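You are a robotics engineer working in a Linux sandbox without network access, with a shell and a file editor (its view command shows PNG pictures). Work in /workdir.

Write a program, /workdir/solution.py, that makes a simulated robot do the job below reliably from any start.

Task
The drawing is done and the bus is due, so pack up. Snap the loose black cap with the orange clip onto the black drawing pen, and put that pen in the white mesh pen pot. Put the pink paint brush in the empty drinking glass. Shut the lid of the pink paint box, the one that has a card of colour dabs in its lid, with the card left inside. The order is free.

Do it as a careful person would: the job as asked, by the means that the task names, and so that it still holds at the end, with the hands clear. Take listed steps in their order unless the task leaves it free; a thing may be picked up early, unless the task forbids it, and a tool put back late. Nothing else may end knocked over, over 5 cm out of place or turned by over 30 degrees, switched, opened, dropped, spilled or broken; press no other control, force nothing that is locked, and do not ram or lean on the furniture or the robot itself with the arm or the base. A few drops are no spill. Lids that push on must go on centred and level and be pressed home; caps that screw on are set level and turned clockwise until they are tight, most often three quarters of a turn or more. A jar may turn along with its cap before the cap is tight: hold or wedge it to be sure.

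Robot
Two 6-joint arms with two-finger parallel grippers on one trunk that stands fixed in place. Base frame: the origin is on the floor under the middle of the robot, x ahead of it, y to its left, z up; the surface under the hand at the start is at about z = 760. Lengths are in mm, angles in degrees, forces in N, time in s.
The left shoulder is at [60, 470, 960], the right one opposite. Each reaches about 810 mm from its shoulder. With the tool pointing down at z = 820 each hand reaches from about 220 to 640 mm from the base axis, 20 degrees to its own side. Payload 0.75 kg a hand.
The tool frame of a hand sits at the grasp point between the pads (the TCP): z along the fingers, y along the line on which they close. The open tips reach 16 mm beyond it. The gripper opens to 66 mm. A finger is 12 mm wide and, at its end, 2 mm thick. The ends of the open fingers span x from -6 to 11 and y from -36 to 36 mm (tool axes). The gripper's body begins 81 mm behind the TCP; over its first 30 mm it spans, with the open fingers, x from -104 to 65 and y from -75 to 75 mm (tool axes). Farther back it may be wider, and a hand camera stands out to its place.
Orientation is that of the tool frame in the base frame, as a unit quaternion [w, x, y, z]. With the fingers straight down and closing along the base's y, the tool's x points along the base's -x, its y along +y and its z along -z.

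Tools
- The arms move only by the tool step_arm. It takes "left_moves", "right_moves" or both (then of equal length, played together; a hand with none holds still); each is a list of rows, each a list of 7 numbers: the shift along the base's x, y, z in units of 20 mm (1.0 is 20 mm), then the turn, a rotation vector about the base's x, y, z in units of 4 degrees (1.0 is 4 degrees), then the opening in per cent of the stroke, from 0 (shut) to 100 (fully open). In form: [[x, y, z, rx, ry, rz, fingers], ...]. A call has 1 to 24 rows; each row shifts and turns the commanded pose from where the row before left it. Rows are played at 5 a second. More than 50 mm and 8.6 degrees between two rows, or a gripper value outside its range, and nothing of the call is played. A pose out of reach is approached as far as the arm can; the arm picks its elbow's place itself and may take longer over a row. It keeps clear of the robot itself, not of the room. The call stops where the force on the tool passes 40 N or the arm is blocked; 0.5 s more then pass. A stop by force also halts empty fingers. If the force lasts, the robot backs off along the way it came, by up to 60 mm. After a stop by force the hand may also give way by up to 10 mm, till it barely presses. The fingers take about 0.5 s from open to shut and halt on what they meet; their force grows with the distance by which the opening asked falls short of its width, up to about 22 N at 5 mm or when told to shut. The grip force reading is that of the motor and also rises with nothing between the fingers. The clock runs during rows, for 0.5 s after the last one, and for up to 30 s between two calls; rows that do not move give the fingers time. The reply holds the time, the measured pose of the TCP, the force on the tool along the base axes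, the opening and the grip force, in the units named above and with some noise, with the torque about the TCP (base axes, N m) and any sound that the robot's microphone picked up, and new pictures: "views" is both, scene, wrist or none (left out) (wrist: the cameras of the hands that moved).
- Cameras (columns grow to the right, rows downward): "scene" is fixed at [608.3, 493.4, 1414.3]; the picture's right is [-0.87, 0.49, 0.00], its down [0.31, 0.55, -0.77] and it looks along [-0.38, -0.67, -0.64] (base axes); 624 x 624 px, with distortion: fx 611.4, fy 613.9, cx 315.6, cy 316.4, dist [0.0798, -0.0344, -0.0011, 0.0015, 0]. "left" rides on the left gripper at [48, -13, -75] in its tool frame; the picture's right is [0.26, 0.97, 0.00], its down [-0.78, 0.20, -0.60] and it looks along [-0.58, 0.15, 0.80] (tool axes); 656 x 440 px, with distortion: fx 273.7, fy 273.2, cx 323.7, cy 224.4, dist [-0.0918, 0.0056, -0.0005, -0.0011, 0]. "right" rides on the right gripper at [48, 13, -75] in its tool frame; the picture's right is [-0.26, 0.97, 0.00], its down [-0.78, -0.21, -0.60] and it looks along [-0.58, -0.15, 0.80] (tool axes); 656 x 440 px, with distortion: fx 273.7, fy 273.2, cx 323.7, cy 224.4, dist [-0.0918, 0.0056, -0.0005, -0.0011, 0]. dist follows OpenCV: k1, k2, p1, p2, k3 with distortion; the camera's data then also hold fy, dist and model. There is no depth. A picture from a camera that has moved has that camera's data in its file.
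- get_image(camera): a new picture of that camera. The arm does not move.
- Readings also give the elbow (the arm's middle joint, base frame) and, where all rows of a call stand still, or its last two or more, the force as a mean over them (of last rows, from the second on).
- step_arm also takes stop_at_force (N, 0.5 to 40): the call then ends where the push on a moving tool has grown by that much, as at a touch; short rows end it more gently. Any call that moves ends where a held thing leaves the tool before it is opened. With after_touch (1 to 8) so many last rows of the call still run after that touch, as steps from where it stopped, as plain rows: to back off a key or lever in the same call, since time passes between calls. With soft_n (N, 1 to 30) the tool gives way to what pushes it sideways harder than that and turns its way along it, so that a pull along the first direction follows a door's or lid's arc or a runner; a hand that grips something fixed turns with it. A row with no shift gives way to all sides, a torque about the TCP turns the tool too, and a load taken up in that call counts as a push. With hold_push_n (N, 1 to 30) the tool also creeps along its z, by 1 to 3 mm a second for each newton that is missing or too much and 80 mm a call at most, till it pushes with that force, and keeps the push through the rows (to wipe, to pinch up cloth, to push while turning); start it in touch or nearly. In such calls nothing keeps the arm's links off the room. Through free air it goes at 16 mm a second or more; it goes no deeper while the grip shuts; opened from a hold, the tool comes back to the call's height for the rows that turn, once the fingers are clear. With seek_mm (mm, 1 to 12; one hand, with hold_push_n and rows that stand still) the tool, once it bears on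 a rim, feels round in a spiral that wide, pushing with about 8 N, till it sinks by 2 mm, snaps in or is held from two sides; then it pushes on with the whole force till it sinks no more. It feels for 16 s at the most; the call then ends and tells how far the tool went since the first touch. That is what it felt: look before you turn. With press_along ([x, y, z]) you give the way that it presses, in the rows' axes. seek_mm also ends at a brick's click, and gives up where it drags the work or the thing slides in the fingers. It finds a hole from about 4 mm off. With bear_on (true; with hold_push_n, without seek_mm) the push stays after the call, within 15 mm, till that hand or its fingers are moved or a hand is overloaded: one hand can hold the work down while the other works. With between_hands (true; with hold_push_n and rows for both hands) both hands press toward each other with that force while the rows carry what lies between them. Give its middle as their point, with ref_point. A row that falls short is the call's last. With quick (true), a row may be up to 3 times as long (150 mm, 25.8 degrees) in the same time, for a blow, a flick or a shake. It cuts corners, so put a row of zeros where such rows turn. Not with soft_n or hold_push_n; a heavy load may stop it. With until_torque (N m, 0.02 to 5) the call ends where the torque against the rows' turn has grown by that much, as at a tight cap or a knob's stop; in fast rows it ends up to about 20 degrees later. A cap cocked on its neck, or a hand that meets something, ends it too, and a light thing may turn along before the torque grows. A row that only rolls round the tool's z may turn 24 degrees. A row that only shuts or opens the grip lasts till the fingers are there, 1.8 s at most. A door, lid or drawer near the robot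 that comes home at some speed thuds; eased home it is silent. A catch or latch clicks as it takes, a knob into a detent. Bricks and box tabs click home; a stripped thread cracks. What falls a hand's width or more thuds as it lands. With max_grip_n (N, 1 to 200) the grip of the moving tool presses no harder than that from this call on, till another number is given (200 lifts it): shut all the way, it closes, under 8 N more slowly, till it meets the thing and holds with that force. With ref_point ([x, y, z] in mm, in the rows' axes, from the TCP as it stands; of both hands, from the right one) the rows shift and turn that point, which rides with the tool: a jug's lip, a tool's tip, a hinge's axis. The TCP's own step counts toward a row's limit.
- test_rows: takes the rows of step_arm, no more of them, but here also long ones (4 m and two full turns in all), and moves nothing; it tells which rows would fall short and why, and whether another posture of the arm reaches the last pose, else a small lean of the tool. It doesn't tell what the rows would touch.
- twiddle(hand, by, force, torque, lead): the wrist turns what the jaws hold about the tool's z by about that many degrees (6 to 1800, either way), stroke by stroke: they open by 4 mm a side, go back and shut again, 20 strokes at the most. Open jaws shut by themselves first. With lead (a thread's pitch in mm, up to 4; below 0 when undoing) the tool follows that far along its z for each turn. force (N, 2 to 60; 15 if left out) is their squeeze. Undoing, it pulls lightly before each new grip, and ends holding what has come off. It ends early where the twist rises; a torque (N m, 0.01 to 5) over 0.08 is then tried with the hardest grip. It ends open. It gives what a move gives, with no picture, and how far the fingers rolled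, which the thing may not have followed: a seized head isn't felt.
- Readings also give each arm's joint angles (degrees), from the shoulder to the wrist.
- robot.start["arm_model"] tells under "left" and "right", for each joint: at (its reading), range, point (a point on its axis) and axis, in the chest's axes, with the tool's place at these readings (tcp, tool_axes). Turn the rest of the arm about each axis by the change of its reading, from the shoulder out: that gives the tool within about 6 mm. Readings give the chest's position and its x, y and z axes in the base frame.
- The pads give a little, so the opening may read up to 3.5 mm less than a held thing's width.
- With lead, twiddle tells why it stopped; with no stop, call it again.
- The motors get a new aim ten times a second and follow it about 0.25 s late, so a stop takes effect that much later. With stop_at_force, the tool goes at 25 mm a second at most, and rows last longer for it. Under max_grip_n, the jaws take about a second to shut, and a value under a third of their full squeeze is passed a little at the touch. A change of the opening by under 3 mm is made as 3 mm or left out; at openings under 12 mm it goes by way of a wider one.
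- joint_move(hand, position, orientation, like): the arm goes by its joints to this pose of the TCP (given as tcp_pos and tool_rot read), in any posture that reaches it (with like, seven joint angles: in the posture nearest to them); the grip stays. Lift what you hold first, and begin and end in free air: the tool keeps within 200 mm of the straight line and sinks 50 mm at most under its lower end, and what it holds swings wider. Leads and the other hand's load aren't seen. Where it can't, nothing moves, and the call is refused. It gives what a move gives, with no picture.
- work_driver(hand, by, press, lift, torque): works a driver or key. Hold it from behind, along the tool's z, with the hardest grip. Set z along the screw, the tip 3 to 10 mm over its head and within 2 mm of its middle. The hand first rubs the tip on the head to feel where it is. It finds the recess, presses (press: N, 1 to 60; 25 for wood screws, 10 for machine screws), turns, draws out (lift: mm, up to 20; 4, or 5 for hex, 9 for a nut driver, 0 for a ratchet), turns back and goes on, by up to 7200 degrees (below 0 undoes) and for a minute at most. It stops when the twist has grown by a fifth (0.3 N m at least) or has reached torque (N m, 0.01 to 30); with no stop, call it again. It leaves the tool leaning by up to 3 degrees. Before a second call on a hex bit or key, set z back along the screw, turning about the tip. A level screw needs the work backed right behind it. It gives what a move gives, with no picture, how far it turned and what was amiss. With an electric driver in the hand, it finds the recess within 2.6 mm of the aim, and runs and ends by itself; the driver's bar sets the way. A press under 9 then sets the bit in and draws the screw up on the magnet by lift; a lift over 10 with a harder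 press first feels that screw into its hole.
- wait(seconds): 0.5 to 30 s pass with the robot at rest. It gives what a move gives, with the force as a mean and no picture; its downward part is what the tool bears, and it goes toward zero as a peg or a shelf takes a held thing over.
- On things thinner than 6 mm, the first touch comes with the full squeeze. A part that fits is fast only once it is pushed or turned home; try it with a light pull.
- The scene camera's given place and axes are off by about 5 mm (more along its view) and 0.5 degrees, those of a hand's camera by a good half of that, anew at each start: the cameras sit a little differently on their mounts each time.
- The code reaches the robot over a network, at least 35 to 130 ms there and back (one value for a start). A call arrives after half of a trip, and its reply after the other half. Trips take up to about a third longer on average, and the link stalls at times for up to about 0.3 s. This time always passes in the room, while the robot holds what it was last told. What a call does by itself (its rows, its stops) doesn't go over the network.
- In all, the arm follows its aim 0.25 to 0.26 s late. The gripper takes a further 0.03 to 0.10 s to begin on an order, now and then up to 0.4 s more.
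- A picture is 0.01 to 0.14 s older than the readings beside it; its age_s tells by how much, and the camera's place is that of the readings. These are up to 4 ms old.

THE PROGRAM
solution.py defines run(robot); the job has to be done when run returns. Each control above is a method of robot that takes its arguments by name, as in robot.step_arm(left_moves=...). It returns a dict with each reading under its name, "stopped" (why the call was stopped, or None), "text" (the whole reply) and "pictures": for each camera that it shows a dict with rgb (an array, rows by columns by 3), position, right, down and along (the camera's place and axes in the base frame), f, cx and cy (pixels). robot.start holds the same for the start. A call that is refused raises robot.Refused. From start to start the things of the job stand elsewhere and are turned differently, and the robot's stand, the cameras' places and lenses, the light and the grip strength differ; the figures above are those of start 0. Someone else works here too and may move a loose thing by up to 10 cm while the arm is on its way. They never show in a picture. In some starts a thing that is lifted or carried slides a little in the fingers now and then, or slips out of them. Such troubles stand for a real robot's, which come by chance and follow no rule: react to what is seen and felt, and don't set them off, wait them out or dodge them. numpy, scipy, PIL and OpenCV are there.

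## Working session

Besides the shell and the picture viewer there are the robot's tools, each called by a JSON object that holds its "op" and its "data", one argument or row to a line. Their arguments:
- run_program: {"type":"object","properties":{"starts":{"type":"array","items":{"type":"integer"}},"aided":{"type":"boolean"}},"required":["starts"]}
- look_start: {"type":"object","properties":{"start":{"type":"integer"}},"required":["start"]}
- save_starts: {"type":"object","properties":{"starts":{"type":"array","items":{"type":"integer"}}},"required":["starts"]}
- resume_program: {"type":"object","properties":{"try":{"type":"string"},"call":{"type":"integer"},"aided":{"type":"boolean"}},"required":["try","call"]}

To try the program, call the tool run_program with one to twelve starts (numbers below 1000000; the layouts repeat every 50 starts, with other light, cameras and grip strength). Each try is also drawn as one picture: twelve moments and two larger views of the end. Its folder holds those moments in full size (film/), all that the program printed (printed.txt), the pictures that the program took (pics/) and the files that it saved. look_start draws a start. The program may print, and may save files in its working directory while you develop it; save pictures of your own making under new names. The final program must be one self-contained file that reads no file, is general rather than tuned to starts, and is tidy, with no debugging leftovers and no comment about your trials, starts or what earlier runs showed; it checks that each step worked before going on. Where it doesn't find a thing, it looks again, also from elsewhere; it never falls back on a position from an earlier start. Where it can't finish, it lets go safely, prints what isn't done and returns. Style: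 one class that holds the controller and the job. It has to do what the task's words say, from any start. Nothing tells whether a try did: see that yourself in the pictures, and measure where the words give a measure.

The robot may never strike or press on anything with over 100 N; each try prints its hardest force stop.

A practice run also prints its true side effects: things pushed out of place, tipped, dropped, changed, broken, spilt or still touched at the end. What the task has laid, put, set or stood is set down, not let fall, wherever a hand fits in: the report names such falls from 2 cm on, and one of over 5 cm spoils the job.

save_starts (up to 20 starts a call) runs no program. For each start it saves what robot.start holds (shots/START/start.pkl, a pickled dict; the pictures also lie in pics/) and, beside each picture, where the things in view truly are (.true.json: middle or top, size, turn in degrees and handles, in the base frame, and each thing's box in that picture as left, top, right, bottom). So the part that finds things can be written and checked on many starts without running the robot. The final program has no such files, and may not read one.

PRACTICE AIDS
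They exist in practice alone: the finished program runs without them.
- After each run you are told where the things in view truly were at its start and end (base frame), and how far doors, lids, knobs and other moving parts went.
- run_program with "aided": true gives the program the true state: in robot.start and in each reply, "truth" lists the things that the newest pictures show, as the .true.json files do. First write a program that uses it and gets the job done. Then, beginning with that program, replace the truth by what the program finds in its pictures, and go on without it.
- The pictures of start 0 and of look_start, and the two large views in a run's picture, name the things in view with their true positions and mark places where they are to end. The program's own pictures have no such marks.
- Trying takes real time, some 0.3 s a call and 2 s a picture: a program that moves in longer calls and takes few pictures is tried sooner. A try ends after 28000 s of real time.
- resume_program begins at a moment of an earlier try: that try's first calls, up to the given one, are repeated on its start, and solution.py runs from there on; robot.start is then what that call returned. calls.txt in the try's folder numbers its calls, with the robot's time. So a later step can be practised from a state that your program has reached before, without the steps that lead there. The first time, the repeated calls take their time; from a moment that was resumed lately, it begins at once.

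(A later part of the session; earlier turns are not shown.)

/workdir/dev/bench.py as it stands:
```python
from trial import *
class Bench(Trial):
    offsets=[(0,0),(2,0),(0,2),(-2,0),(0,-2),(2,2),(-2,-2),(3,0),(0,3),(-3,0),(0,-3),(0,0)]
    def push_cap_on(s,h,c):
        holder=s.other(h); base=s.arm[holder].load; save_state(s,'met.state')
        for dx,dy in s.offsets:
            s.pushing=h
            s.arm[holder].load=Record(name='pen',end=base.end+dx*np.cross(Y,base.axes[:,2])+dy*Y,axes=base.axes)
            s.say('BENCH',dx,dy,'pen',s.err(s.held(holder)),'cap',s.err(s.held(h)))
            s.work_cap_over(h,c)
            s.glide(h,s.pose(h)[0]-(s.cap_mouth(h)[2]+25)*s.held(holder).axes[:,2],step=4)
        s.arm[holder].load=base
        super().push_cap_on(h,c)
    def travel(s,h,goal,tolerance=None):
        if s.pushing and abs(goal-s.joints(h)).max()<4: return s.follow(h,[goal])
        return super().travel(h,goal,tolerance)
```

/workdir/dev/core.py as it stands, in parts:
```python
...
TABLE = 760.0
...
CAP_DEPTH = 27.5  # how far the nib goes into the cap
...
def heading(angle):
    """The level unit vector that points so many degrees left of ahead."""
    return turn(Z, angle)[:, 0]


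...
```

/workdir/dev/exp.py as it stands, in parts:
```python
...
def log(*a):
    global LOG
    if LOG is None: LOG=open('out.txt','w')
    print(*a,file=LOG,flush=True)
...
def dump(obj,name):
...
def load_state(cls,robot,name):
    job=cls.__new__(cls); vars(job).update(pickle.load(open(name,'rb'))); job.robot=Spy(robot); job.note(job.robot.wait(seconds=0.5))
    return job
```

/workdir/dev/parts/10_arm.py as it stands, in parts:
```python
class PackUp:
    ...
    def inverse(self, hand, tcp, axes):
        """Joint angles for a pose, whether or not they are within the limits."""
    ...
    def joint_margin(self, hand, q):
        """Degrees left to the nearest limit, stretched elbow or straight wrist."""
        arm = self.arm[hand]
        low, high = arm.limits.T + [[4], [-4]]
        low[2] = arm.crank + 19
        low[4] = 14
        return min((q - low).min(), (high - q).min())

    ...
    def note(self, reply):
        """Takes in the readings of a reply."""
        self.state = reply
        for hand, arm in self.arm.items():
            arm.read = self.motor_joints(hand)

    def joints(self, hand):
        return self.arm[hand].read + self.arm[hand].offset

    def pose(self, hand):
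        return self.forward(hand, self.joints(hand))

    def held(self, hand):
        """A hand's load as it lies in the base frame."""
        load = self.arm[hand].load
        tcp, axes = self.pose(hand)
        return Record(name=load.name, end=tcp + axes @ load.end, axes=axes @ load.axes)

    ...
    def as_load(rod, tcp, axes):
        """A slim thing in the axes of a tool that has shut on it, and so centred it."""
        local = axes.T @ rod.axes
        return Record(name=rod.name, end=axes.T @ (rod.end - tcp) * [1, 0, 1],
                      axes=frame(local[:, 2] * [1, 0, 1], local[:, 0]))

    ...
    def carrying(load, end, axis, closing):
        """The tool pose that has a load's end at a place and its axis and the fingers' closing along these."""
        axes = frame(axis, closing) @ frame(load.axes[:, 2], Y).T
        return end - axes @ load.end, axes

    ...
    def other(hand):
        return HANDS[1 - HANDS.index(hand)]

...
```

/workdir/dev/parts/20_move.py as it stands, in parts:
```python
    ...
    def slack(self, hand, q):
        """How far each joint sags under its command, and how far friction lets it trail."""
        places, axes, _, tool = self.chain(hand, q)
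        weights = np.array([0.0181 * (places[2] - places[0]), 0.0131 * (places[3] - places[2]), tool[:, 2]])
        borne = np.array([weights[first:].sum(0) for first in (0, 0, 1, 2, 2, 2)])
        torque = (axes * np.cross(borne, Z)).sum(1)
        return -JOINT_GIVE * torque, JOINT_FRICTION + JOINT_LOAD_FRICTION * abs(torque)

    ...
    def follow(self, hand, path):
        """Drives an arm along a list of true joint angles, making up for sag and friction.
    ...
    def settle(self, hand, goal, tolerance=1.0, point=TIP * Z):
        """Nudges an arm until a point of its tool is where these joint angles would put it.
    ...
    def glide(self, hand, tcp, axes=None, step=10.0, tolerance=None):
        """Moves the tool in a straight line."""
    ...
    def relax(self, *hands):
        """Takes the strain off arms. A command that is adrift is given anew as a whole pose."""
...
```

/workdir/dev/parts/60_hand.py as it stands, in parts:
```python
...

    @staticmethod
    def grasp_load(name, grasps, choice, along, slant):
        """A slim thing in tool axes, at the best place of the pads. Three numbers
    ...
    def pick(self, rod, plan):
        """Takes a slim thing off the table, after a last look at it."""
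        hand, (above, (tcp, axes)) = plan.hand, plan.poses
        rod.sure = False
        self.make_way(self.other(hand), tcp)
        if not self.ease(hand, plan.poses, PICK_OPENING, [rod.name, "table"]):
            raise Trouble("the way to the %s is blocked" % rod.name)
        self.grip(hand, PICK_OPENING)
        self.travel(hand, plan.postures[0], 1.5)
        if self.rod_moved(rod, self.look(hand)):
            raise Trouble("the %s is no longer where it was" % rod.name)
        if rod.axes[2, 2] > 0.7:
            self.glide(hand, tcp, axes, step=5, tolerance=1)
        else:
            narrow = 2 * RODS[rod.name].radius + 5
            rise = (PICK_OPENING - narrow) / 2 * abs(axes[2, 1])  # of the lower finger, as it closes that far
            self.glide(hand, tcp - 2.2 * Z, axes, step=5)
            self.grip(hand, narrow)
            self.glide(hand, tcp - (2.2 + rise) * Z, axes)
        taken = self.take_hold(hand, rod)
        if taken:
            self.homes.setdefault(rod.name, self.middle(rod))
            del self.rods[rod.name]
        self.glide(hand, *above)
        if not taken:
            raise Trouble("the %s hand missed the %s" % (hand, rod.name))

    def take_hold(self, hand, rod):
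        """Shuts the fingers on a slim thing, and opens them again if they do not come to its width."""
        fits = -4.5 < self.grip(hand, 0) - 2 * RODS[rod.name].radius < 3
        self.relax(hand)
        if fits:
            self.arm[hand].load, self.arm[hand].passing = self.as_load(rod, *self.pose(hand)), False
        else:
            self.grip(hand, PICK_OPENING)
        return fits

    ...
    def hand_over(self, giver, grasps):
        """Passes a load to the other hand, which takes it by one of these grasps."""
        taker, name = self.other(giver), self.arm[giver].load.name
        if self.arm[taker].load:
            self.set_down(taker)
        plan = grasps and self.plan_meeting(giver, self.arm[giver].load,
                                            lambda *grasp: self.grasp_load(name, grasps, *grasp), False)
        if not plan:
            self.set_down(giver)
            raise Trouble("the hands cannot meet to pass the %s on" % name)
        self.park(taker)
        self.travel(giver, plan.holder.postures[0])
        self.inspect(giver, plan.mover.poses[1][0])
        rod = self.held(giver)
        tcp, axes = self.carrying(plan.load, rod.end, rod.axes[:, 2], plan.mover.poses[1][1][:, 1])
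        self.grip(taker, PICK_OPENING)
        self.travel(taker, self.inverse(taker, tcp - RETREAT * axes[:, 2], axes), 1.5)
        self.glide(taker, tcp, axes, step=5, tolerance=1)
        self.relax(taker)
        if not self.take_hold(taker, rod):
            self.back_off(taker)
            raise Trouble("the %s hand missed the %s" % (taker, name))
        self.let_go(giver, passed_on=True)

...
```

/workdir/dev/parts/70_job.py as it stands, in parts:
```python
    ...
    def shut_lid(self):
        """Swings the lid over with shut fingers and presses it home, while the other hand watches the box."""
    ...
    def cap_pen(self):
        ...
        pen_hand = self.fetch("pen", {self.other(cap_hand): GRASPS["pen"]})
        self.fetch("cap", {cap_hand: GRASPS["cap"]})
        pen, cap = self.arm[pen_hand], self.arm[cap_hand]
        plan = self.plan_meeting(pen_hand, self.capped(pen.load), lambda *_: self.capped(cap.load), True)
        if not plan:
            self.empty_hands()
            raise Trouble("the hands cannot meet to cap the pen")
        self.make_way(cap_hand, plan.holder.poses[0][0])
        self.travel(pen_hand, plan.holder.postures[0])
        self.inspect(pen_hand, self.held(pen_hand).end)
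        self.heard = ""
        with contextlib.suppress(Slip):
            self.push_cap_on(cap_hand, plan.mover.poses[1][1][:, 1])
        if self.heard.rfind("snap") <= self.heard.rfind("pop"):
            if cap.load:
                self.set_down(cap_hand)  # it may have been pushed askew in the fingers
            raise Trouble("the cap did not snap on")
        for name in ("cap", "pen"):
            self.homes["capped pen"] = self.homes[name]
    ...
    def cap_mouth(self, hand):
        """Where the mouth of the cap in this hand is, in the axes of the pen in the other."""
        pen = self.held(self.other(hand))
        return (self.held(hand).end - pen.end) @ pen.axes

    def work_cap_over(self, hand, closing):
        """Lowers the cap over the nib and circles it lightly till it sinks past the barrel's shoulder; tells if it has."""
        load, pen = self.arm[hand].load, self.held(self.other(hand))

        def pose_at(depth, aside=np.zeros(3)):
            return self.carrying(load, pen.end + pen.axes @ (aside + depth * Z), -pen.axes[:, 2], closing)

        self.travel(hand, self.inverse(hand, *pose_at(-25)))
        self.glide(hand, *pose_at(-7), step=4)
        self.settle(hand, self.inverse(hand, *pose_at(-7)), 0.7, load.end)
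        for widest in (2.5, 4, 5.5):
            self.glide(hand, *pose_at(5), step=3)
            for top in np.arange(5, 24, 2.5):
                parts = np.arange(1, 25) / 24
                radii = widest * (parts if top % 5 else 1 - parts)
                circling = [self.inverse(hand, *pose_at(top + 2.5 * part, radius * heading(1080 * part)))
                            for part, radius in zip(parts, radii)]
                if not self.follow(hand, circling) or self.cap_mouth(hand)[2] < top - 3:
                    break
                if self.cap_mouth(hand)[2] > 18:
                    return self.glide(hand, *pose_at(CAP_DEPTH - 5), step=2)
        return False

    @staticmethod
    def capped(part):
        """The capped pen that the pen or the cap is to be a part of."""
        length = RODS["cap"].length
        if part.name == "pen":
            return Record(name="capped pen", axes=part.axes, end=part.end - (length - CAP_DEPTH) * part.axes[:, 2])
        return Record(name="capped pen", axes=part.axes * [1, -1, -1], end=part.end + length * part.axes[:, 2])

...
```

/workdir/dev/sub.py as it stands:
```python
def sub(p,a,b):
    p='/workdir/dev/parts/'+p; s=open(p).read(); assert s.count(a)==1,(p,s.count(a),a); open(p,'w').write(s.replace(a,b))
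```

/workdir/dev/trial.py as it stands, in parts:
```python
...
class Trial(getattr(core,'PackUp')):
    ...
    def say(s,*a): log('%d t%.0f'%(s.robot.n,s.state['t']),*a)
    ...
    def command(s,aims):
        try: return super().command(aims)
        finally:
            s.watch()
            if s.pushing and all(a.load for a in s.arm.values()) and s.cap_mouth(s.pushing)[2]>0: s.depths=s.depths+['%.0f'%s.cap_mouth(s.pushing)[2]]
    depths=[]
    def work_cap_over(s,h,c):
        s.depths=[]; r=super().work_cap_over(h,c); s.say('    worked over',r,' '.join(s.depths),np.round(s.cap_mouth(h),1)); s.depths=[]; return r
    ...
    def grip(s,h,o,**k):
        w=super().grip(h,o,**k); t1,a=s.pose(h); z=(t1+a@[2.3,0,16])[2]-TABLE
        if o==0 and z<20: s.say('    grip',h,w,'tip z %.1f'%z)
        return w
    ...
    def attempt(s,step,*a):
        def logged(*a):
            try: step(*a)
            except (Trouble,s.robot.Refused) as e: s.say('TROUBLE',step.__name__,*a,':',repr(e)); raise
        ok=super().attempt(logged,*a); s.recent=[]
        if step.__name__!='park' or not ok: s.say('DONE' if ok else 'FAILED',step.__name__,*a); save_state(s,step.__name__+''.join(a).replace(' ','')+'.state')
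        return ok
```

```bash
cd /workdir; for f in runs/03[23]_*/out.txt; do echo "== $f"; grep -E "found cap |pick cap|picked.*width (9\.[5-9]|1[01])|inspect pen|push 12|did not snap" $f | cut -c1-175 | sed -e 's/^[0-9]* t[0-9]* *//' -e 's/score.*//' | awk '{printf "%s\n",$0}' | grep -v "pick cap" | head -9; done | cut -c1-150 | head -120
```

```text
== runs/032_start1/out.txt
found cap 0.32 err [-1.1  1.6  0.5] tilt 0/0 3 views
picked along 23.7 off -0.4 slant 160.9 width 10.7
inspect pen 8.1 3 | was along 52.3 off 7.6 slant 76.7 err [-0.5 -1.   1.3] tilt 11/11 | now along 52.9 off 10.8 slant 76.7 err [0.9 2.  1.4] tilt 11/1
push 12 4 [-0.9 -0.2 29.4]
== runs/032_start13/out.txt
found cap 0.32 err [0.9 1.3 0.5] tilt 0/0 3 views
picked along 24.1 off 0.2 slant 162.7 width 11.0
inspect pen 6.8 3 | was along 52.5 off 7.3 slant 75.1 err [ 0.7 -0.9  0.3] tilt 6/7 | now along 53.6 off 8.1 slant 77.3 err [ 0.8 -0.4  1. ] tilt 8/7
push 12 4 [ 0.8  1.8 29.3]
== runs/032_start17/out.txt
found cap 0.35 err [1.4 1.  0.5] tilt 0/0 3 views
inspect pen 8.8 3 | was along 106.6 off 5.7 slant -116.0 err [1.7 0.6 0.7] tilt 82/82 | now along 105.6 off 5.4 slant -117.7 err [ 1.5  1.6 -0.3] tilt
picked along 22.4 off -1.1 slant 163.6 width 10.6
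inspect pen 4.6 3 | was along 55.8 off 0.6 slant 77.6 err [ 2.5  1.5 -2.1] tilt 0/1 | now along 55.4 off -0.5 slant 76.9 err [ 1.7  0.8 -2.5] tilt 1/1
push 12 4 [ 0.8 -0.5 25.1]
== runs/032_start22/out.txt
found cap 0.30 err [-0.3  1.2  0.5] tilt 0/0 3 views
picked along 24.6 off -3.4 slant 164.6 width 10.8
inspect pen 5.9 3 | was along 59.5 off 6.3 slant 83.1 err [-1.4 -1.8  1.9] tilt 5/5 | now along 57.6 off 9.8 slant 81.6 err [1.5 0.3 0.2] tilt 5/5
push 12 4 [0.5 1.5 1.4]
push 12 6 [0.2 2.1 1.7]
push 12 8 [ 1.8  6.5 29.1]
TROUBLE cap_pen : Trouble('the cap did not snap on')
found cap 0.34 err [0.4 1.8 0.5] tilt 0/0 15 views
picked along 24.1 off -2.4 slant 155.3 width 11.1
== runs/032_start27/out.txt
found cap 0.30 err [-0.8  1.5  0.5] tilt 0/0 3 views
picked along 23.9 off -0.6 slant 164.8 width 10.9
inspect pen 10.6 3 | was along 53.4 off 7.4 slant 76.4 err [-0.5 -1.1 -0.3] tilt 8/9 | now along 52.4 off 8.3 slant 76.2 err [ 0.3 -0.8 -1.4] tilt 8/9
push 12 4 [ 0.8 -0.4 24.8]
== runs/032_start7/out.txt
found cap 0.30 err [5.2 0.9 0.5] tilt 0/0 3 views
inspect pen 14.9 3 | was along 107.2 off 6.4 slant 115.2 err [1.8 3.1 1.5] tilt 40/140 | now along 107.7 off 4.4 slant 119.5 err [2.1 1.9 1.5] tilt 40
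picked along 23.8 off -1.3 slant 165.0 width 11.2
inspect pen 9.1 3 | was along 58.2 off -0.2 slant 69.1 err [ 0.8  0.6 -4. ] tilt 0/1 | now along 62.4 off 0.6 slant 70.9 err [1.4 1.1 0.2] tilt 2/1
push 12 4 [ 0.4 -0.1 28. ]
== runs/033_start10/out.txt
found cap 0.31 err [-0.3  1.6  0.5] tilt 0/0 3 views
picked along 25.2 off 0.2 slant 165.0 width 10.9
inspect pen 5.0 3 | was along 53.4 off 9.7 slant 65.8 err [ 0.5 -0.7 -0.4] tilt 0/1 | now along 53.5 off 11.6 slant 67.6 err [ 1.9  0.  -0.7] tilt 2/1
push 12 4 [1.8 1.5 8.7]
push 12 6 [2.8 2.  8.8]
push 12 8 [3.4 3.6 8.3]
TROUBLE cap_pen : Trouble('the cap did not snap on')
found cap 0.42 err [2.6 1.8 0.5] tilt 0/0 3 views
picked along 23.4 off -1.6 slant 150.2 width 10.9
== runs/033_start11/out.txt
found cap 0.42 err [0.  0.4 0.5] tilt 0/0 3 views
picked along 23.1 off 0.4 slant 158.8 width 10.6
inspect pen 11.5 3 | was along 53.8 off 7.6 slant 76.8 err [-0.1 -1.1 -0.4] tilt 11/12 | now along 55.4 off 9.1 slant 76.7 err [0.5 0.6 0.9] tilt 11/1
push 12 4 [ 1.   1.7 29.1]
== runs/033_start12/out.txt
found cap 0.37 err [-0.1  1.2  0.5] tilt 0/0 3 views
picked along 24.0 off -0.7 slant 165.2 width 10.9
inspect pen 7.7 3 | was along 53.7 off 7.0 slant 76.9 err [-1.  -0.6  1.1] tilt 4/5 | now along 53.1 off 7.9 slant 78.7 err [-0.5 -0.3  0.2] tilt 6/5
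push 12 4 [ 0.1 -0.5 27.3]
== runs/033_start14/out.txt
found cap 0.28 err [1.2 1.7 0.5] tilt 0/0 3 views
picked along 24.3 off -1.2 slant 164.8 width 10.5
inspect pen 9.2 3 | was along 52.5 off 7.1 slant 75.3 err [-1.3 -1.5  1.8] tilt 4/4 | now along 53.4 off 12.2 slant 73.9 err [2.8 1.9 2.7] tilt 3/4
push 12 4 [ 0.8  1.9 12. ]
push 12 6 [ 1.3  2.3 11.5]
push 12 8 [ 1.6  2.5 11.1]
TROUBLE cap_pen : Trouble('the cap did not snap on')
found cap 0.30 err [1.9 0.3 0.5] tilt 0/0 15 views
picked along 27.3 off -2.8 slant 158.2 width 10.5
== runs/033_start15/out.txt
found cap 0.26 err [-0.   1.6  0.5] tilt 0/0 3 views
picked along 23.8 off 0.2 slant 164.9 width 10.9
inspect pen 6.8 3 | was along 57.1 off 7.8 slant 75.9 err [ 0.  -1.   1.3] tilt 0/1 | now along 58.7 off 10.1 slant 77.3 err [0.6 1.1 2.7] tilt 1/1
push 12 4 [-1.2 -0.4 31. ]
== runs/033_start3/out.txt
found cap 0.45 err [-0.4  0.9  0.5] tilt 0/0 3 views
picked along 25.0 off -2.2 slant 163.7 width 11.2
inspect pen 11.5 3 | was along 57.9 off 5.3 slant 88.1 err [-1.7 -0.7  1.5] tilt 0/2 | now along 57.1 off 8.2 slant 87.1 err [0.7 1.1 0.8] tilt 1/2
push 12 4 [2.  0.4 9.6]
push 12 6 [1.7 1.4 9.8]
push 12 8 [1.2 2.1 9.9]
TROUBLE cap_pen : Trouble('the cap did not snap on')
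found cap 0.37 err [0.9 1.9 0.5] tilt 0/0 15 views
picked along 23.3 off 0.6 slant 150.3 width 11.2
== runs/033_start4/out.txt
found cap 0.33 err [0.8 1.2 0.5] tilt 0/0 3 views
picked along 23.3 off -1.9 slant 164.2 width 10.8
inspect pen 7.4 3 | was along 52.6 off 7.0 slant 76.4 err [-0.3 -4.7  1.8] tilt 1/6 | now along 49.8 off 11.2 slant 70.3 err [1.6 0.5 0.3] tilt 6/6
push 12 4 [-0.6 -0.3 26.7]
== runs/033_start6/out.txt
found cap 0.31 err [0.3 1.3 0.5] tilt 0/0 3 views
picked along 24.0 off -0.1 slant 163.1 width 10.8
inspect pen 10.4 3 | was along 53.7 off 8.9 slant 75.8 err [0.4 0.4 0.4] tilt 3/4 | now along 54.6 off 8.0 slant 77.1 err [-0.5 -0.1  1.1] tilt 4/4
push 12 4 [ 0.6  0.5 26.9]
== runs/033_start8/out.txt
found cap 0.38 err [-0.1  1.9  0.5] tilt 0/0 3 views
picked along 23.6 off -0.3 slant 158.9 width 10.7
inspect pen 10.2 3 | was along 57.7 off 5.6 slant 87.8 err [-0.5 -1.  -0.3] tilt 8/8 | now along 58.5 off 6.7 slant 88.3 err [ 0.4 -0.3  0.4] tilt 8/8
push 12 4 [1.7 1.  9.6]
push 12 6 [1.9 2.6 9.2]
push 12 8 [1.9 2.7 9. ]
TROUBLE cap_pen : Trouble('the cap did not snap on')
found cap 0.27 err [-1.7  0.7  0.5] tilt 0/0 3 views
picked along 22.9 off -0.3 slant 150.1 width 10.7
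== runs/033_start9/out.txt
found cap 0.32 err [-0.1  1.4  0.5] tilt 0/0 3 views
picked along 24.6 off -1.2 slant 165.0 width 10.9
inspect pen 6.6 3 | was along 53.2 off 5.5 slant 69.0 err [-1.  -2.  -0.2] tilt 1/1 | now along 57.5 off 8.9 slant 69.2 err [1.5 0.3 4. ] tilt 1/1
push 12 4 [ 2.1  1.6 12.7]
push 12 6 [ 2.5  2.4 12.7]
push 12 8 [-0.2  2.3 14.6]
TROUBLE cap_pen : Trouble('the cap did not snap on')
found cap 0.46 err [0.7 1.8 0.5] tilt 0/0 6 views
picked along 22.9 off -0.5 slant 153.5 width 10.9
```

```bash
cd /workdir; grep -n "349\.\|350\." runs/034_start3/calls.txt; cat > dev/b2.py <<'E'
from trial import *
def run(robot):
    s=load_state(Trial,robot,'/workdir/runs/034_start3/met.state'); h='left'; holder='right'
    load=s.arm[h].load
    closing=np.cross(s.held(holder).axes[:,2],s.pose(holder)[1][:,1])
    def best(pen):
        c=[s.inverse(h,*s.carrying(load,pen.end-25*pen.axes[:,2],-pen.axes[:,2],k*closing)) for k in (1,-1)]
        return closing*(1,-1)[int(np.argmax([s.joint_margin(h,q) for q in c]))]
    pen=s.held(holder); closing=best(pen)
    def pose_at(depth,aside=np.zeros(3)): return s.carrying(load,pen.end+pen.axes@(aside+depth*Z),-pen.axes[:,2],closing)
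    def show(tag): log('%-14s t%.1f'%(tag,s.state['t']),'cap',np.round((s.held(h).end-pen.end)@pen.axes,2),'pen',np.round((s.held(holder).end-pen.end)@pen.axes,2))
    def wait(t): s.note(s.robot.wait(seconds=t)); show('wait %.1f'%t)
    show('start'); wait(4)
    s.travel(h,s.inverse(h,*pose_at(-60))); show('travel -60'); wait(1); wait(2); wait(4)
    s.relax(holder); show('relax pen'); wait(2)
    s.glide(h,*pose_at(-42),step=4); show('glide -42'); s.settle(h,s.inverse(h,*pose_at(-42)),0.7,load.end); show('settle'); wait(1); wait(2)
    s.glide(h,*pose_at(-30),step=3); show('glide -30'); s.relax(h); show('relax'); wait(1); wait(2)
    for per in (8,16):
        k=0
        for n in (per,per//4,per//4,per//4,per//4,per+per//4,per+per//4,per+per//4,per+per//4):
            pts=[3*heading(360*(k+i+1)/per) for i in range(n)]; k+=n
            s.follow(h,[s.inverse(h,*pose_at(-30,p)) for p in pts]); show('circle %s'%np.round(pts[-1][:2]))
    for d in (-28,-26,-24,-22,-20,-25,-20,-25,-20): s.glide(h,*pose_at(d),step=2); show('to %d'%d)
    for a in range(0,360,60):
        p=2*heading(a); s.glide(h,*pose_at(-30,p),step=4); show('up %s'%np.round(p[:2],1)); s.glide(h,*pose_at(-20,p),step=3); show('   down')
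E
cat > solution.py <<'E'
import sys; sys.path.insert(0,'/workdir/dev')
from b2 import run
E
```

```text
169:169 349.5 s wait
170:170 349.6 s get_image
```

{"op": "resume_program", "data": {
  "try": "034_start3",
  "call": 170,
  "aided": true
}}

```text
start 3: the program ran to its end; ended at 462 s after 56 calls; force stops 0; side effects: pen is still touched; pen/cap is still touched; picture: runs/035_start3/film.png
truly, at the start (base frame, mm): black drawing pen middle [480.0, -103.0, 765.0], turned 0.0 degrees; pen pot middle [560.0, -130.0, 809.0], turned -90.0 degrees; round paint brush middle [339.0, -243.0, 763.0], turned 72.0 degrees; drinking glass middle [449.0, -241.0, 813.0], turned -38.0 degrees; new paint box lid middle [489.0, 80.0, 836.0], turned to 112.7 degrees (shut 0.0, open 185.0); new olive paint pan middle [375.0, 74.0, 775.0], turned -90.0 degrees; new umber paint pan middle [375.0, 92.0, 775.0], turned -90.0 degrees; new sepia paint pan middle [375.0, 55.0, 775.0], turned -90.0 degrees; new sap green paint pan middle [375.0, 111.0, 775.0], turned -90.0 degrees; new slate paint pan middle [375.0, 37.0, 775.0], turned -90.0 degrees; new sienna paint pan middle [375.0, 130.0, 775.0], turned -90.0 degrees; new black paint pan middle [375.0, 18.0, 775.0], turned -90.0 degrees; new turquoise paint pan middle [396.0, 74.0, 775.0], turned -90.0 degrees; new indigo paint pan middle [396.0, 92.0, 775.0], turned -90.0 degrees; colour swatch card middle [487.0, 80.0, 834.0], turned -90.0 degrees; new mint green paint pan middle [396.0, 55.0, 775.0], turned -90.0 degrees
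truly, at the end (base frame, mm): black drawing pen middle [403.0, -55.0, 865.0], turned 109.0 degrees; pen pot middle [560.0, -130.0, 809.0], turned -90.0 degrees; drinking glass middle [449.0, -241.0, 813.0], turned -38.0 degrees; new paint box lid middle [398.0, 82.0, 788.0], turned to -0.0 degrees (shut 0.0, open 185.0); black pen cap middle [409.0, -28.0, 969.0], turned -52.0 degrees; new paint box middle [399.0, 82.0, 771.0], turned -90.0 degrees; used paint box lid middle [645.0, 68.0, 773.0], turned to 183.2 degrees (shut 0.0, open 185.0); desk lamp plug middle [390.0, -410.0, 772.0], turned -90.0 degrees; used sand paint pan middle [728.0, 18.0, 775.0], turned 90.0 degrees; used deep yellow paint pan middle [728.0, 37.0, 775.0], turned 90.0 degrees; used lemon yellow paint pan middle [728.0, 55.0, 775.0], turned 90.0 degrees; used orange paint pan middle [728.0, 74.0, 775.0], turned 90.0 degrees; used rose red paint pan middle [749.0, 18.0, 775.0], turned 90.0 degrees; used ochre paint pan middle [728.0, 93.0, 775.0], turned 90.0 degrees; used vermilion paint pan middle [749.0, 37.0, 775.0], turned 90.0 degrees; used magenta paint pan middle [749.0, 55.0, 775.0], turned 90.0 degrees
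truly, parts that move: new paint box lid turns from 0 (shut) to 185 (open) degrees: 112.7 at the start, -0 to 112.7 on the way, -0 at the end; used paint box lid turns from 0 (shut) to 185 (open) degrees: 183.2 at the start, 183.2 to 183.2 on the way, 183.2 at the end; top sketchbook page turns from 0 (shut) to 178 (open) degrees: -0 at the start, -0 to -0 on the way, -0 at the end; pocket journal cover turns from 0 (shut) to 180 (open) degrees: 180 at the start, 180 to 180 on the way, 180 at the end; desk lamp switch slides from 0 (shut) to 2 (open) mm: -0 at the start, -0 to -0 on the way, -0 at the end
```

```bash
cd /workdir; cut -c1-150 runs/035_start3/out.txt
```

```text
start          t350.7 cap [-66.27 -37.46 -59.56] pen [0. 0. 0.]
wait 4.0       t355.3 cap [-66.44 -37.72 -60.35] pen [ 0.17 -0.02  0.27]
travel -60     t366.1 cap [  1.21  -0.65 -59.92] pen [ 0.32 -0.28  0.64]
wait 1.0       t367.7 cap [  1.25  -0.35 -59.74] pen [ 0.32 -0.28  0.64]
wait 2.0       t370.2 cap [  1.51  -0.02 -59.93] pen [ 0.37 -0.27  0.89]
wait 4.0       t374.8 cap [  1.73   0.26 -59.97] pen [ 0.47 -0.24  1.19]
relax pen      t375.8 cap [  1.82   0.28 -59.97] pen [ 0.48 -0.64  2.41]
wait 2.0       t378.4 cap [  1.89   0.26 -59.87] pen [ 0.43 -0.48  2.23]
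glide -42      t380.0 cap [  0.98  -0.31 -43.23] pen [ 0.31 -0.24  2.13]
settle         t380.8 cap [  0.11   0.15 -42.4 ] pen [ 0.31 -0.24  2.13]
wait 1.0       t382.4 cap [ -0.1   -0.18 -41.65] pen [ 0.3  -0.22  2.04]
wait 2.0       t385.0 cap [  0.01  -0.48 -40.5 ] pen [ 0.19 -0.25  1.74]
glide -30      t386.4 cap [  0.42   0.87 -31.47] pen [ 0.15 -0.12  1.65]
relax          t387.8 cap [  0.63   0.86 -30.98] pen [ 0.14 -0.09  1.56]
wait 1.0       t389.4 cap [  0.66   0.81 -31.1 ] pen [ 0.17 -0.07  1.47]
wait 2.0       t392.0 cap [  0.76   0.78 -31.34] pen [ 0.14 -0.02  1.29]
circle [ 3. -0.] t394.2 cap [  4.42  -0.63 -30.37] pen [ 0.14 -0.02  1.29]
circle [0. 3.] t395.4 cap [  0.3    1.78 -29.91] pen [0.13 0.01 1.2 ]
circle [-3.  0.] t396.4 cap [ -2.87  -0.1  -29.22] pen [ 0.12 -0.02  1.05]
circle [-0. -3.] t397.4 cap [  0.51  -3.84 -30.16] pen [ 0.12 -0.02  1.05]
circle [ 3. -0.] t398.4 cap [  3.51  -0.14 -29.75] pen [0.11 0.01 0.96]
circle [-0.  3.] t401.0 cap [  0.89   2.99 -30.83] pen [0.17 0.1  0.77]
circle [-3.  0.] t403.6 cap [ -2.71   0.31 -28.99] pen [0.08 0.2  0.52]
circle [-0. -3.] t406.2 cap [  0.39  -3.28 -29.28] pen [0.06 0.25 0.33]
circle [ 3. -0.] t408.8 cap [  5.04  -0.55 -30.92] pen [0.04 0.28 0.24]
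circle [ 3. -0.] t412.6 cap [  4.58  -1.   -30.36] pen [ 0.05  0.35 -0.  ]
circle [0. 3.] t414.1 cap [  1.61   1.56 -29.04] pen [ 0.24  0.29 -0.16]
circle [-3.  0.] t415.5 cap [ -3.32  -0.35 -29.9 ] pen [ 0.24  0.29 -0.16]
circle [-0. -3.] t416.9 cap [  1.94  -1.89 -30.33] pen [ 0.23  0.32 -0.25]
circle [ 3. -0.] t418.3 cap [  4.62  -0.24 -30.49] pen [ 0.21  0.34 -0.34]
circle [-0.  3.] t422.9 cap [  1.28   2.58 -30.47] pen [ 0.19  0.4  -0.53]
circle [-3.  0.] t427.6 cap [ -2.23  -0.27 -29.5 ] pen [ 0.25  0.46 -0.62]
circle [-0. -3.] t432.2 cap [  0.4   -4.12 -29.82] pen [ 0.15  0.48 -0.73]
circle [ 3. -0.] t437.0 cap [  5.03  -1.63 -30.45] pen [ 0.09  0.49 -0.89]
to -28         t438.2 cap [  2.15   1.22 -29.87] pen [ 0.08  0.51 -0.98]
to -26         t439.4 cap [ -0.6   -1.44 -22.73] pen [ 0.08  0.51 -0.98]
to -24         t440.4 cap [ -0.81  -1.32 -21.41] pen [ 0.08  0.51 -0.98]
to -22         t441.2 cap [ -1.88   1.08 -21.83] pen [ 0.07  0.54 -1.07]
to -20         t442.2 cap [  3.16  -1.64 -18.86] pen [ 0.07  0.54 -1.07]
to -25         t443.6 cap [  1.63  -2.19 -24.25] pen [ 0.07  0.54 -1.07]
to -20         t444.8 cap [ -0.74   3.1  -23.86] pen [ 0.07  0.54 -1.07]
to -25         t445.8 cap [  2.37   0.24 -26.42] pen [ 0.05  0.57 -1.16]
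to -20         t447.2 cap [  2.58  -1.73 -21.23] pen [ 0.1   0.66 -1.14]
up [2. 0.]     t448.4 cap [  3.23  -1.31 -29.37] pen [ 0.1   0.66 -1.14]
   down        t449.8 cap [  3.24  -2.4  -21.7 ] pen [ 0.09  0.69 -1.23]
up [1.  1.7]   t451.0 cap [ -0.2   -0.31 -25.23] pen [ 0.09  0.69 -1.23]
   down        t452.0 cap [  0.96   6.35 -24.86] pen [ 0.09  0.69 -1.23]
up [-1.   1.7] t453.0 cap [ -1.48   0.61 -28.88] pen [ 0.09  0.69 -1.23]
   down        t454.2 cap [  0.02   2.15 -24.02] pen [ 0.09  0.73 -1.22]
up [-2.  0.]   t455.2 cap [  0.12   0.45 -32.61] pen [ 0.1   0.62 -1.47]
   down        t456.8 cap [ -0.91  -0.91 -21.04] pen [ 0.1   0.62 -1.47]
up [-1.  -1.7] t458.0 cap [  1.67  -3.78 -30.24] pen [ 0.1   0.62 -1.47]
   down        t459.4 cap [ -0.47  -3.63 -20.73] pen [ 0.1   0.62 -1.47]
up [ 1.  -1.7] t460.6 cap [  3.98  -6.68 -21.94] pen [ 0.08  0.65 -1.56]
   down        t461.6 cap [  4.61   1.38 -24.49] pen [ 0.08  0.65 -1.56]
```

```bash
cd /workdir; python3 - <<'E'
s=open('dev/b2.py').read()
a=s.index("    show('start')")
s=s[:a]+'''    rec=[]
    def step(tag,pose,**k):
        q0=s.joints(h); s.glide(h,*pose,**k); want=s.inverse(h,*pose); arm=s.arm[h]
        for i in range(2):
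            sag,trail=s.slack(h,s.joints(h))
            log('%-8s'%tag,'err',np.round((s.held(h).end-pose[0]-pose[1]@load.end)@pen.axes,1),'move',np.round(want-q0,2),'miss',np.round(s.joints(h)-want,2),'lag/trail',np.round((arm.aim+sag-arm.read)/trail,1))
            rec.append((tag,s.state['t'],q0,want,arm.aim.copy(),arm.read.copy(),arm.offset.copy(),sag,trail))
            if i==0: s.note(s.robot.wait(seconds=0.5)); tag=''
    s.travel(h,s.inverse(h,*pose_at(-30))); log(s.joints(h),s.slack(h,s.joints(h)))
    for d in (-28,-26,-24,-22,-20,-25,-20,-25,-20): step('to %d'%d,pose_at(d),step=2)
    for a in range(0,360,60):
        p=2*heading(a); step('up',pose_at(-30,p),step=4); step('down',pose_at(-20,p),step=3)
    pickle.dump(rec,open('rec.pkl','wb'))
'''
open('dev/b2.py','w').write(s)
E
```

```text
(no output)
```

{"op": "resume_program", "data": {
  "try": "034_start3",
  "call": 170,
  "aided": true
}}

```text
start 3: the program ran to its end; ended at 411 s after 45 calls; force stops 0; side effects: pen is still touched; pen/cap is still touched; pen/cap does not stay where it was left; picture: runs/036_start3/film.png
truly, at the start (base frame, mm): black drawing pen middle [480.0, -103.0, 765.0], turned 0.0 degrees; pen pot middle [560.0, -130.0, 809.0], turned -90.0 degrees; round paint brush middle [339.0, -243.0, 763.0], turned 72.0 degrees; drinking glass middle [449.0, -241.0, 813.0], turned -38.0 degrees; new paint box lid middle [489.0, 80.0, 836.0], turned to 112.7 degrees (shut 0.0, open 185.0); new olive paint pan middle [375.0, 74.0, 775.0], turned -90.0 degrees; new umber paint pan middle [375.0, 92.0, 775.0], turned -90.0 degrees; new sepia paint pan middle [375.0, 55.0, 775.0], turned -90.0 degrees; new sap green paint pan middle [375.0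, 111.0, 775.0], turned -90.0 degrees; new slate paint pan middle [375.0, 37.0, 775.0], turned -90.0 degrees; new sienna paint pan middle [375.0, 130.0, 775.0], turned -90.0 degrees; new black paint pan middle [375.0, 18.0, 775.0], turned -90.0 degrees; new turquoise paint pan middle [396.0, 74.0, 775.0], turned -90.0 degrees; new indigo paint pan middle [396.0, 92.0, 775.0], turned -90.0 degrees; colour swatch card middle [487.0, 80.0, 834.0], turned -90.0 degrees; new mint green paint pan middle [396.0, 55.0, 775.0], turned -90.0 degrees
truly, at the end (base frame, mm): black drawing pen middle [403.0, -55.0, 861.0], turned 109.0 degrees; pen pot middle [560.0, -130.0, 809.0], turned -90.0 degrees; drinking glass middle [449.0, -241.0, 813.0], turned -38.0 degrees; new paint box lid middle [398.0, 82.0, 788.0], turned to -0.0 degrees (shut 0.0, open 185.0); black pen cap middle [405.0, -26.0, 964.0], turned -52.0 degrees; new paint box middle [399.0, 82.0, 771.0], turned -90.0 degrees; used paint box lid middle [645.0, 68.0, 773.0], turned to 183.2 degrees (shut 0.0, open 185.0); desk lamp plug middle [390.0, -410.0, 772.0], turned -90.0 degrees; used sand paint pan middle [728.0, 18.0, 775.0], turned 90.0 degrees; used deep yellow paint pan middle [728.0, 37.0, 775.0], turned 90.0 degrees; used lemon yellow paint pan middle [728.0, 55.0, 775.0], turned 90.0 degrees; used orange paint pan middle [728.0, 74.0, 775.0], turned 90.0 degrees; used rose red paint pan middle [749.0, 18.0, 775.0], turned 90.0 degrees; used ochre paint pan middle [728.0, 93.0, 775.0], turned 90.0 degrees; used vermilion paint pan middle [749.0, 37.0, 775.0], turned 90.0 degrees; used magenta paint pan middle [749.0, 55.0, 775.0], turned 90.0 degrees
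truly, parts that move: new paint box lid turns from 0 (shut) to 185 (open) degrees: 112.7 at the start, -0 to 112.7 on the way, -0 at the end; used paint box lid turns from 0 (shut) to 185 (open) degrees: 183.2 at the start, 183.2 to 183.2 on the way, 183.2 at the end
```

```bash
cd /workdir; cut -c1-200 runs/036_start3/out.txt
```

```text
[51.87 30.99 64.39 12.11 56.13 -4.78] (array([-0.  ,  1.48,  0.46, -0.09,  0.08, -0.  ]), array([0.15, 1.23, 0.42, 0.17, 0.22, 0.18]))
to -28   err [ 1.6  1.3 -1.7] move [ 0.21  0.27 -0.14 -0.32 -0.18  0.35] miss [-0.11 -0.1  -0.03 -0.03 -0.31  0.34] lag/trail [ 1.8  1.2 -1.6 -0.8  0.4  1.2]
         err [ 1.6  1.4 -1.7] move [ 0.21  0.27 -0.14 -0.32 -0.18  0.35] miss [-0.1  -0.1  -0.03 -0.05 -0.35  0.33] lag/trail [ 1.7  1.2 -1.6 -0.7  0.6  1.2]
to -26   err [-1.1 -1.7  2.2] move [ 0.14  0.24  0.16  0.07  0.08 -0.36] miss [ 0.06 -0.02  0.39  0.08 -0.06 -0.09] lag/trail [ 1.3  1.2  0.1  0.5  1.3 -0.5]
         err [-1.2 -1.9  2.6] move [ 0.14  0.24  0.16  0.07  0.08 -0.36] miss [ 0.08 -0.01  0.47  0.08 -0.1  -0.09] lag/trail [ 1.2  1.2 -0.1  0.5  1.5 -0.5]
to -24   err [-0.4 -0.9  2. ] move [-0.04  0.16 -0.34 -0.07 -0.17  0.07] miss [ 0.05  0.04  0.3   0.03 -0.18 -0.09] lag/trail [ 0.9  1.2 -1.7 -1.2 -0.2  1.5]
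         err [-0.3 -0.6  1.9] move [-0.04  0.16 -0.34 -0.07 -0.17  0.07] miss [ 0.04  0.06  0.23  0.05 -0.21 -0.1 ] lag/trail [ 0.9  1.1 -1.6 -1.3 -0.1  1.5]
to -22   err [-0.1  0.2  0.1] move [ 0.    0.08 -0.11 -0.03 -0.06  0.08] miss [ 0.    0.06 -0.1   0.05  0.07 -0.13] lag/trail [ 0.9  1.1 -1.3 -1.6 -0.4  2.2]
         err [ 0.   0.4 -0. ] move [ 0.    0.08 -0.11 -0.03 -0.06  0.08] miss [ 0.    0.07 -0.14  0.03  0.04 -0.15] lag/trail [ 0.9  1.1 -1.2 -1.5 -0.2  2.4]
to -20   err [ 0.8 -2.2  2.3] move [ 0.04  0.07  0.26 -0.02 -0.31  0.13] miss [ 0.02 -0.07  0.55 -0.36 -0.3   0.43] lag/trail [ 0.8  1.1 -0.3  0.7  1.1 -0. ]
         err [ 0.4 -2.2  2.5] move [ 0.04  0.07  0.26 -0.02 -0.31  0.13] miss [-0.   -0.04  0.54 -0.17 -0.26  0.4 ] lag/trail [ 0.9  1.1 -0.3 -0.5  0.9  0.2]
to -25   err [ 1.2 -1.   0.4] move [-0.1  -0.33 -0.84  0.13  0.93 -0.35] miss [-0.18 -0.11  0.35  0.23 -0.23 -0.34] lag/trail [ 0.2 -0.9 -1.8 -0.3  2.1  0.9]
         err [ 1.1 -0.4 -0.5] move [-0.1  -0.33 -0.84  0.13  0.93 -0.35] miss [-0.17 -0.15  0.27  0.21 -0.24 -0.35] lag/trail [ 0.1 -0.9 -1.6 -0.2  2.1  0.9]
to -20   err [ 0.7  2.1 -3.3] move [ 0.27  0.51  0.04 -0.17 -0.44  0.3 ] miss [-0.05 -0.24 -0.09  0.06 -0.29 -0.2 ] lag/trail [ 1.4  1.2 -1.4 -1.3  0.3  2.1]
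         err [ 0.7  2.4 -3.3] move [ 0.27  0.51  0.04 -0.17 -0.44  0.3 ] miss [-0.05 -0.2  -0.16  0.06 -0.28 -0.19] lag/trail [ 1.3  1.2 -1.3 -1.3  0.3  2.1]
to -25   err [ 2.1  1.6 -2.9] move [-0.05 -0.16 -0.15 -0.1   0.95  0.25] miss [-0.12 -0.29  0.14 -0.13 -0.55  0.16] lag/trail [-0.2 -0.8 -1.6 -0.5  3.5  1.2]
         err [ 1.7  1.2 -4.5] move [-0.05 -0.16 -0.15 -0.1   0.95  0.25] miss [-0.12 -0.31 -0.21 -0.23  0.05  0.17] lag/trail [-0.2 -0.8 -0.8  0.1  0.8  1.1]
to -20   err [ 0.8 -0.2 -1.2] move [ 0.22  0.67  0.52  0.27 -0.73 -0.22] miss [-0.13 -0.46  0.75  0.24 -0.76 -0.4 ] lag/trail [ 1.9  1.4 -0.8 -0.4  2.4  1.2]
         err [ 0.8 -0.4 -0.8] move [ 0.22  0.67  0.52  0.27 -0.73 -0.22] miss [-0.12 -0.43  0.78  0.23 -0.77 -0.4 ] lag/trail [ 1.8  1.3 -0.8 -0.3  2.5  1.2]
up       err [ 1.  -0.8  1.2] move [-0.29 -0.12 -1.66 -0.2   2.26  0.27] miss [ 0.   -0.11  0.45 -0.26 -0.46  0.24] lag/trail [-1.  -0.9 -2.1  0.6  3.1 -0.3]
         err [ 0.8 -0.6  0.4] move [-0.29 -0.12 -1.66 -0.2   2.26  0.27] miss [ 0.01 -0.17  0.44 -0.26 -0.45  0.25] lag/trail [-1.1 -0.9 -2.   0.5  3.  -0.4]
down     err [ 0.5 -0.8 -1.8] move [ 0.18  0.89  0.2   0.34 -0.91 -0.36] miss [-0.13 -0.36  0.36  0.15 -0.09 -0.32] lag/trail [ 1.9  1.3  0.1  0.1 -0.6  0.8]
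         err [ 0.3 -0.7 -1.1] move [ 0.18  0.89  0.2   0.34 -0.91 -0.36] miss [-0.1  -0.29  0.37  0.16 -0.16 -0.3 ] lag/trail [ 1.7  1.2  0.1  0.  -0.3  0.7]
up       err [-0.1 -0.6  1.3] move [ 0.07 -0.15 -1.59 -0.37  1.78  0.68] miss [ 0.03 -0.13  0.52  0.02 -0.5  -0.06] lag/trail [ 1.5 -0.9 -2.2 -1.1  3.3  1.4]
         err [-0.1 -0.3  0.6] move [ 0.07 -0.15 -1.59 -0.37  1.78  0.68] miss [ 0.01 -0.18  0.49  0.06 -0.49 -0.07] lag/trail [ 1.6 -0.9 -2.2 -1.4  3.2  1.4]
down     err [-0.1 -0.9 -0.8] move [ 0.18  0.89  0.15  0.02 -0.87 -0.04] miss [ 0.05 -0.34  0.48 -0.22 -0.24  0.06] lag/trail [ 1.3  1.3 -0.1 -0.   0.1  1. ]
         err [-0.3 -1.1 -0.4] move [ 0.18  0.89  0.15  0.02 -0.87 -0.04] miss [ 0.06 -0.32  0.51 -0.22 -0.25  0.07] lag/trail [ 1.2  1.3 -0.2 -0.   0.1  1. ]
up       err [-1.  -0.3  0.8] move [-0.05 -0.56 -0.91  0.04  1.49  0.27] miss [ 0.07 -0.11  0.36  0.11 -0.28 -0.17] lag/trail [ 0.7 -0.9 -1.9 -0.7  2.3  2. ]
         err [-0.7  0.3 -0. ] move [-0.05 -0.56 -0.91  0.04  1.49  0.27] miss [ 0.06 -0.12  0.23  0.09 -0.28 -0.18] lag/trail [ 0.8 -0.9 -1.6 -0.5  2.3  2. ]
down     err [ 1.5 -0.4 -0.9] move [ 0.14  0.83  0.41 -0.01 -1.08  0.07] miss [-0.17 -0.21  0.3   0.07 -0.28  0.12] lag/trail [ 1.9  1.2  0.3 -0.9  0.3  1.3]
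         err [ 1.4 -0.6 -0.4] move [ 0.14  0.83  0.41 -0.01 -1.08  0.07] miss [-0.16 -0.18  0.34  0.09 -0.31  0.12] lag/trail [ 1.9  1.1  0.2 -1.1  0.4  1.3]
up       err [ 0.6  1.2 -0.9] move [ 0.01 -0.97 -0.17 -0.14  1.3  -0.06] miss [ 0.09 -0.15  0.15 -0.3  -0.5  -0.17] lag/trail [ 1.3 -0.9 -1.4  0.7  3.3 -0.1]
         err [ 0.2  1.5 -1.4] move [ 0.01 -0.97 -0.17 -0.14  1.3  -0.06] miss [ 0.1  -0.19  0.15 -0.23 -0.5  -0.11] lag/trail [ 1.2 -0.8 -1.3  0.3  3.3 -0.4]
down     err [-0.6 -1.  -0.3] move [ 0.09  0.91  0.49  0.31 -0.87  0.01] miss [-0.02 -0.4   0.72  0.18 -0.46 -0.05] lag/trail [ 1.3  1.3 -0.7 -0.   1.1 -0.1]
         err [-0.6 -1.1  0. ] move [ 0.09  0.91  0.49  0.31 -0.87  0.01] miss [-0.01 -0.37  0.72  0.18 -0.45 -0.05] lag/trail [ 1.3  1.3 -0.7 -0.1  1.1 -0.1]
up       err [ 2.6 -0.3  0. ] move [-0.35 -0.63 -0.78 -0.12  1.56 -0.12] miss [-0.24 -0.08  0.29  0.09 -0.46 -0.32] lag/trail [ 0.6 -0.9 -1.7 -1.5  3.1  1.7]
         err [ 2.7  0.  -0.9] move [-0.35 -0.63 -0.78 -0.12  1.56 -0.12] miss [-0.27 -0.14  0.22  0.13 -0.4  -0.32] lag/trail [ 0.8 -0.9 -1.5 -1.8  2.8  1.7]
down     err [ 2.  -0.6 -1.3] move [ 0.46  0.86  0.41 -0.05 -0.96  0.21] miss [-0.16 -0.35  0.52 -0.1  -0.52 -0.21] lag/trail [ 2.1  1.3 -0.2 -1.2  1.4  2.2]
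         err [ 1.8 -0.7 -0.6] move [ 0.46  0.86  0.41 -0.05 -0.96  0.21] miss [-0.13 -0.32  0.59 -0.09 -0.59 -0.21] lag/trail [ 1.9  1.3 -0.4 -1.2  1.7  2.1]
up       err [ 0.9  0.4 -2. ] move [-0.28 -0.24 -1.46  0.12  2.07  0.08] miss [-0.1  -0.19  0.02 -0.02 -0.08  0.36] lag/trail [-0.3 -0.8 -1.1  1.1  1.4  0.1]
         err [ 0.8  0.8 -3.6] move [-0.28 -0.24 -1.46  0.12  2.07  0.08] miss [-0.14 -0.25 -0.15  0.07  0.12  0.35] lag/trail [-0.  -0.8 -0.6  0.6  0.4  0.2]
down     err [ 0.7 -0.2 -1.5] move [ 0.34  0.97  0.79  0.01 -1.49 -0.46] miss [-0.12 -0.18  0.11  0.08 -0.01  0.03] lag/trail [ 1.8  1.1  0.7  0.1 -1.  -1.2]
         err [ 0.4 -0.5 -0.5] move [ 0.34  0.97  0.79  0.01 -1.49 -0.46] miss [-0.08 -0.18  0.28  0.11 -0.16 -0.05] lag/trail [ 1.5  1.1  0.3 -0.1 -0.3 -0.7]
```

```bash
cd /workdir/dev; python3 - <<'E'
from sub import sub
s=open('parts/70_job.py').read()
a=s.index('    def work_cap_over'); b=s.index('    @staticmethod\n    def capped')
s=s[:a]+'''    def work_cap_over(self, hand, closing):
        """Lowers the cap over the nib, circling it lightly so that it finds its way past the barrel's shoulder.

        Where it sticks, it is lifted and tried a little aside. Tells whether it has got through.
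        """
        load, pen = self.arm[hand].load, self.held(self.other(hand))

        def pose_at(depth, aside):
            return self.carrying(load, pen.end + pen.axes @ (aside + depth * Z), -pen.axes[:, 2], closing)

        self.travel(hand, self.inverse(hand, *pose_at(-25, 0)))
        for radius, angle in zip((0, 2, 2, 2, 3, 3, 3), (0, 0, 120, 240, 60, 180, 300)):
            aside = radius * heading(angle)
            self.glide(hand, *pose_at(-7, aside), step=4)
            self.settle(hand, self.inverse(hand, *pose_at(-6, aside)), 0.8, load.end)
            self.glide(hand, *pose_at(4, aside), step=2)
            for top in range(4, 24, 2):
                parts = np.arange(1, 25) / 24
                spiral = [pose_at(top + 2 * part, aside + 3.2 * (1 - part if top % 4 else part) * heading(1080 * part))
                          for part in parts]
                if not self.follow(hand, [self.inverse(hand, *pose) for pose in spiral]):
                    return False
                if self.cap_mouth(hand)[2] > 17:
                    return self.glide(hand, *pose_at(CAP_DEPTH - 4, self.cap_mouth(hand) * [0.5, 0.5, 0]), step=2)
                if self.cap_mouth(hand)[2] < top - 3:
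                    break
            self.glide(hand, *pose_at(-20, aside), step=4)
        return False

'''+s[b:]
open('parts/70_job.py','w').write(s)
sub('70_job.py','''        self.travel(pen_hand, plan.holder.postures[0])
''','''        self.travel(pen_hand, plan.holder.postures[0])
        self.relax(pen_hand)
''')
sub('60_hand.py','''        self.relax(hand)
        if fits:
            self.arm[hand].load, self.arm[hand].passing = self.as_load(rod, *self.pose(hand)), False
        else:
''','''        if fits:
            self.arm[hand].load, self.arm[hand].passing = self.as_load(rod, *self.pose(hand)), False
            self.relax(hand)
        else:
''')
sub('60_hand.py','''            self.glide(hand, tcp, axes, step=5, tolerance=1)
        else:
''','''            self.glide(hand, tcp, axes, step=5, tolerance=1)
            self.relax(hand)
        else:
''')
sub('60_hand.py','''        self.travel(giver, plan.holder.postures[0])
''','''        self.travel(giver, plan.holder.postures[0])
        self.relax(giver)
''')
s=open('trial.py').read()
s=s.replace('''        w=super().grip(h,o,**k); t1,a=s.pose(h); z=(t1+a@[2.3,0,16])[2]-TABLE
        if o==0 and z<20: s.say('    grip',h,w,'tip z %.1f'%z)''','''        t0=s.pose(h)[0]; w=super().grip(h,o,**k); t1,a=s.pose(h); z=(t1+a@[2.3,0,16])[2]-TABLE
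        if o==0 and z<22: s.say('    grip',h,w,'tip z %.1f'%z,'drift',np.round((t1-t0)@a,1))''')
s=s.replace("s.depths+['%.0f'%s.cap_mouth(s.pushing)[2]]","s.depths+[('%.0f' if len(aims.get(s.pushing,[]))==24 else '(%.0f)')%s.cap_mouth(s.pushing)[2]]")
open('trial.py','w').write(s)
s=open('bench.py').read()
s=s.replace("[(0,0),(2,0),(0,2),(-2,0),(0,-2),(2,2),(-2,-2),(3,0),(0,3),(-3,0),(0,-3),(0,0)]","[(0,0),(2.5,0),(0,2.5),(-2.5,0),(0,-2.5),(0,0)]")
open('bench.py','w').write(s)
E
./build.sh; cat > ../solution.py <<'E'
import sys; sys.path.insert(0,'/workdir/dev')
from bench import *
def run(robot):
    job=load_state(Bench,robot,'/workdir/runs/033_start3/shut_lid.state'); job.attempt(job.cap_pen)
E
```

```text
(no output)
```

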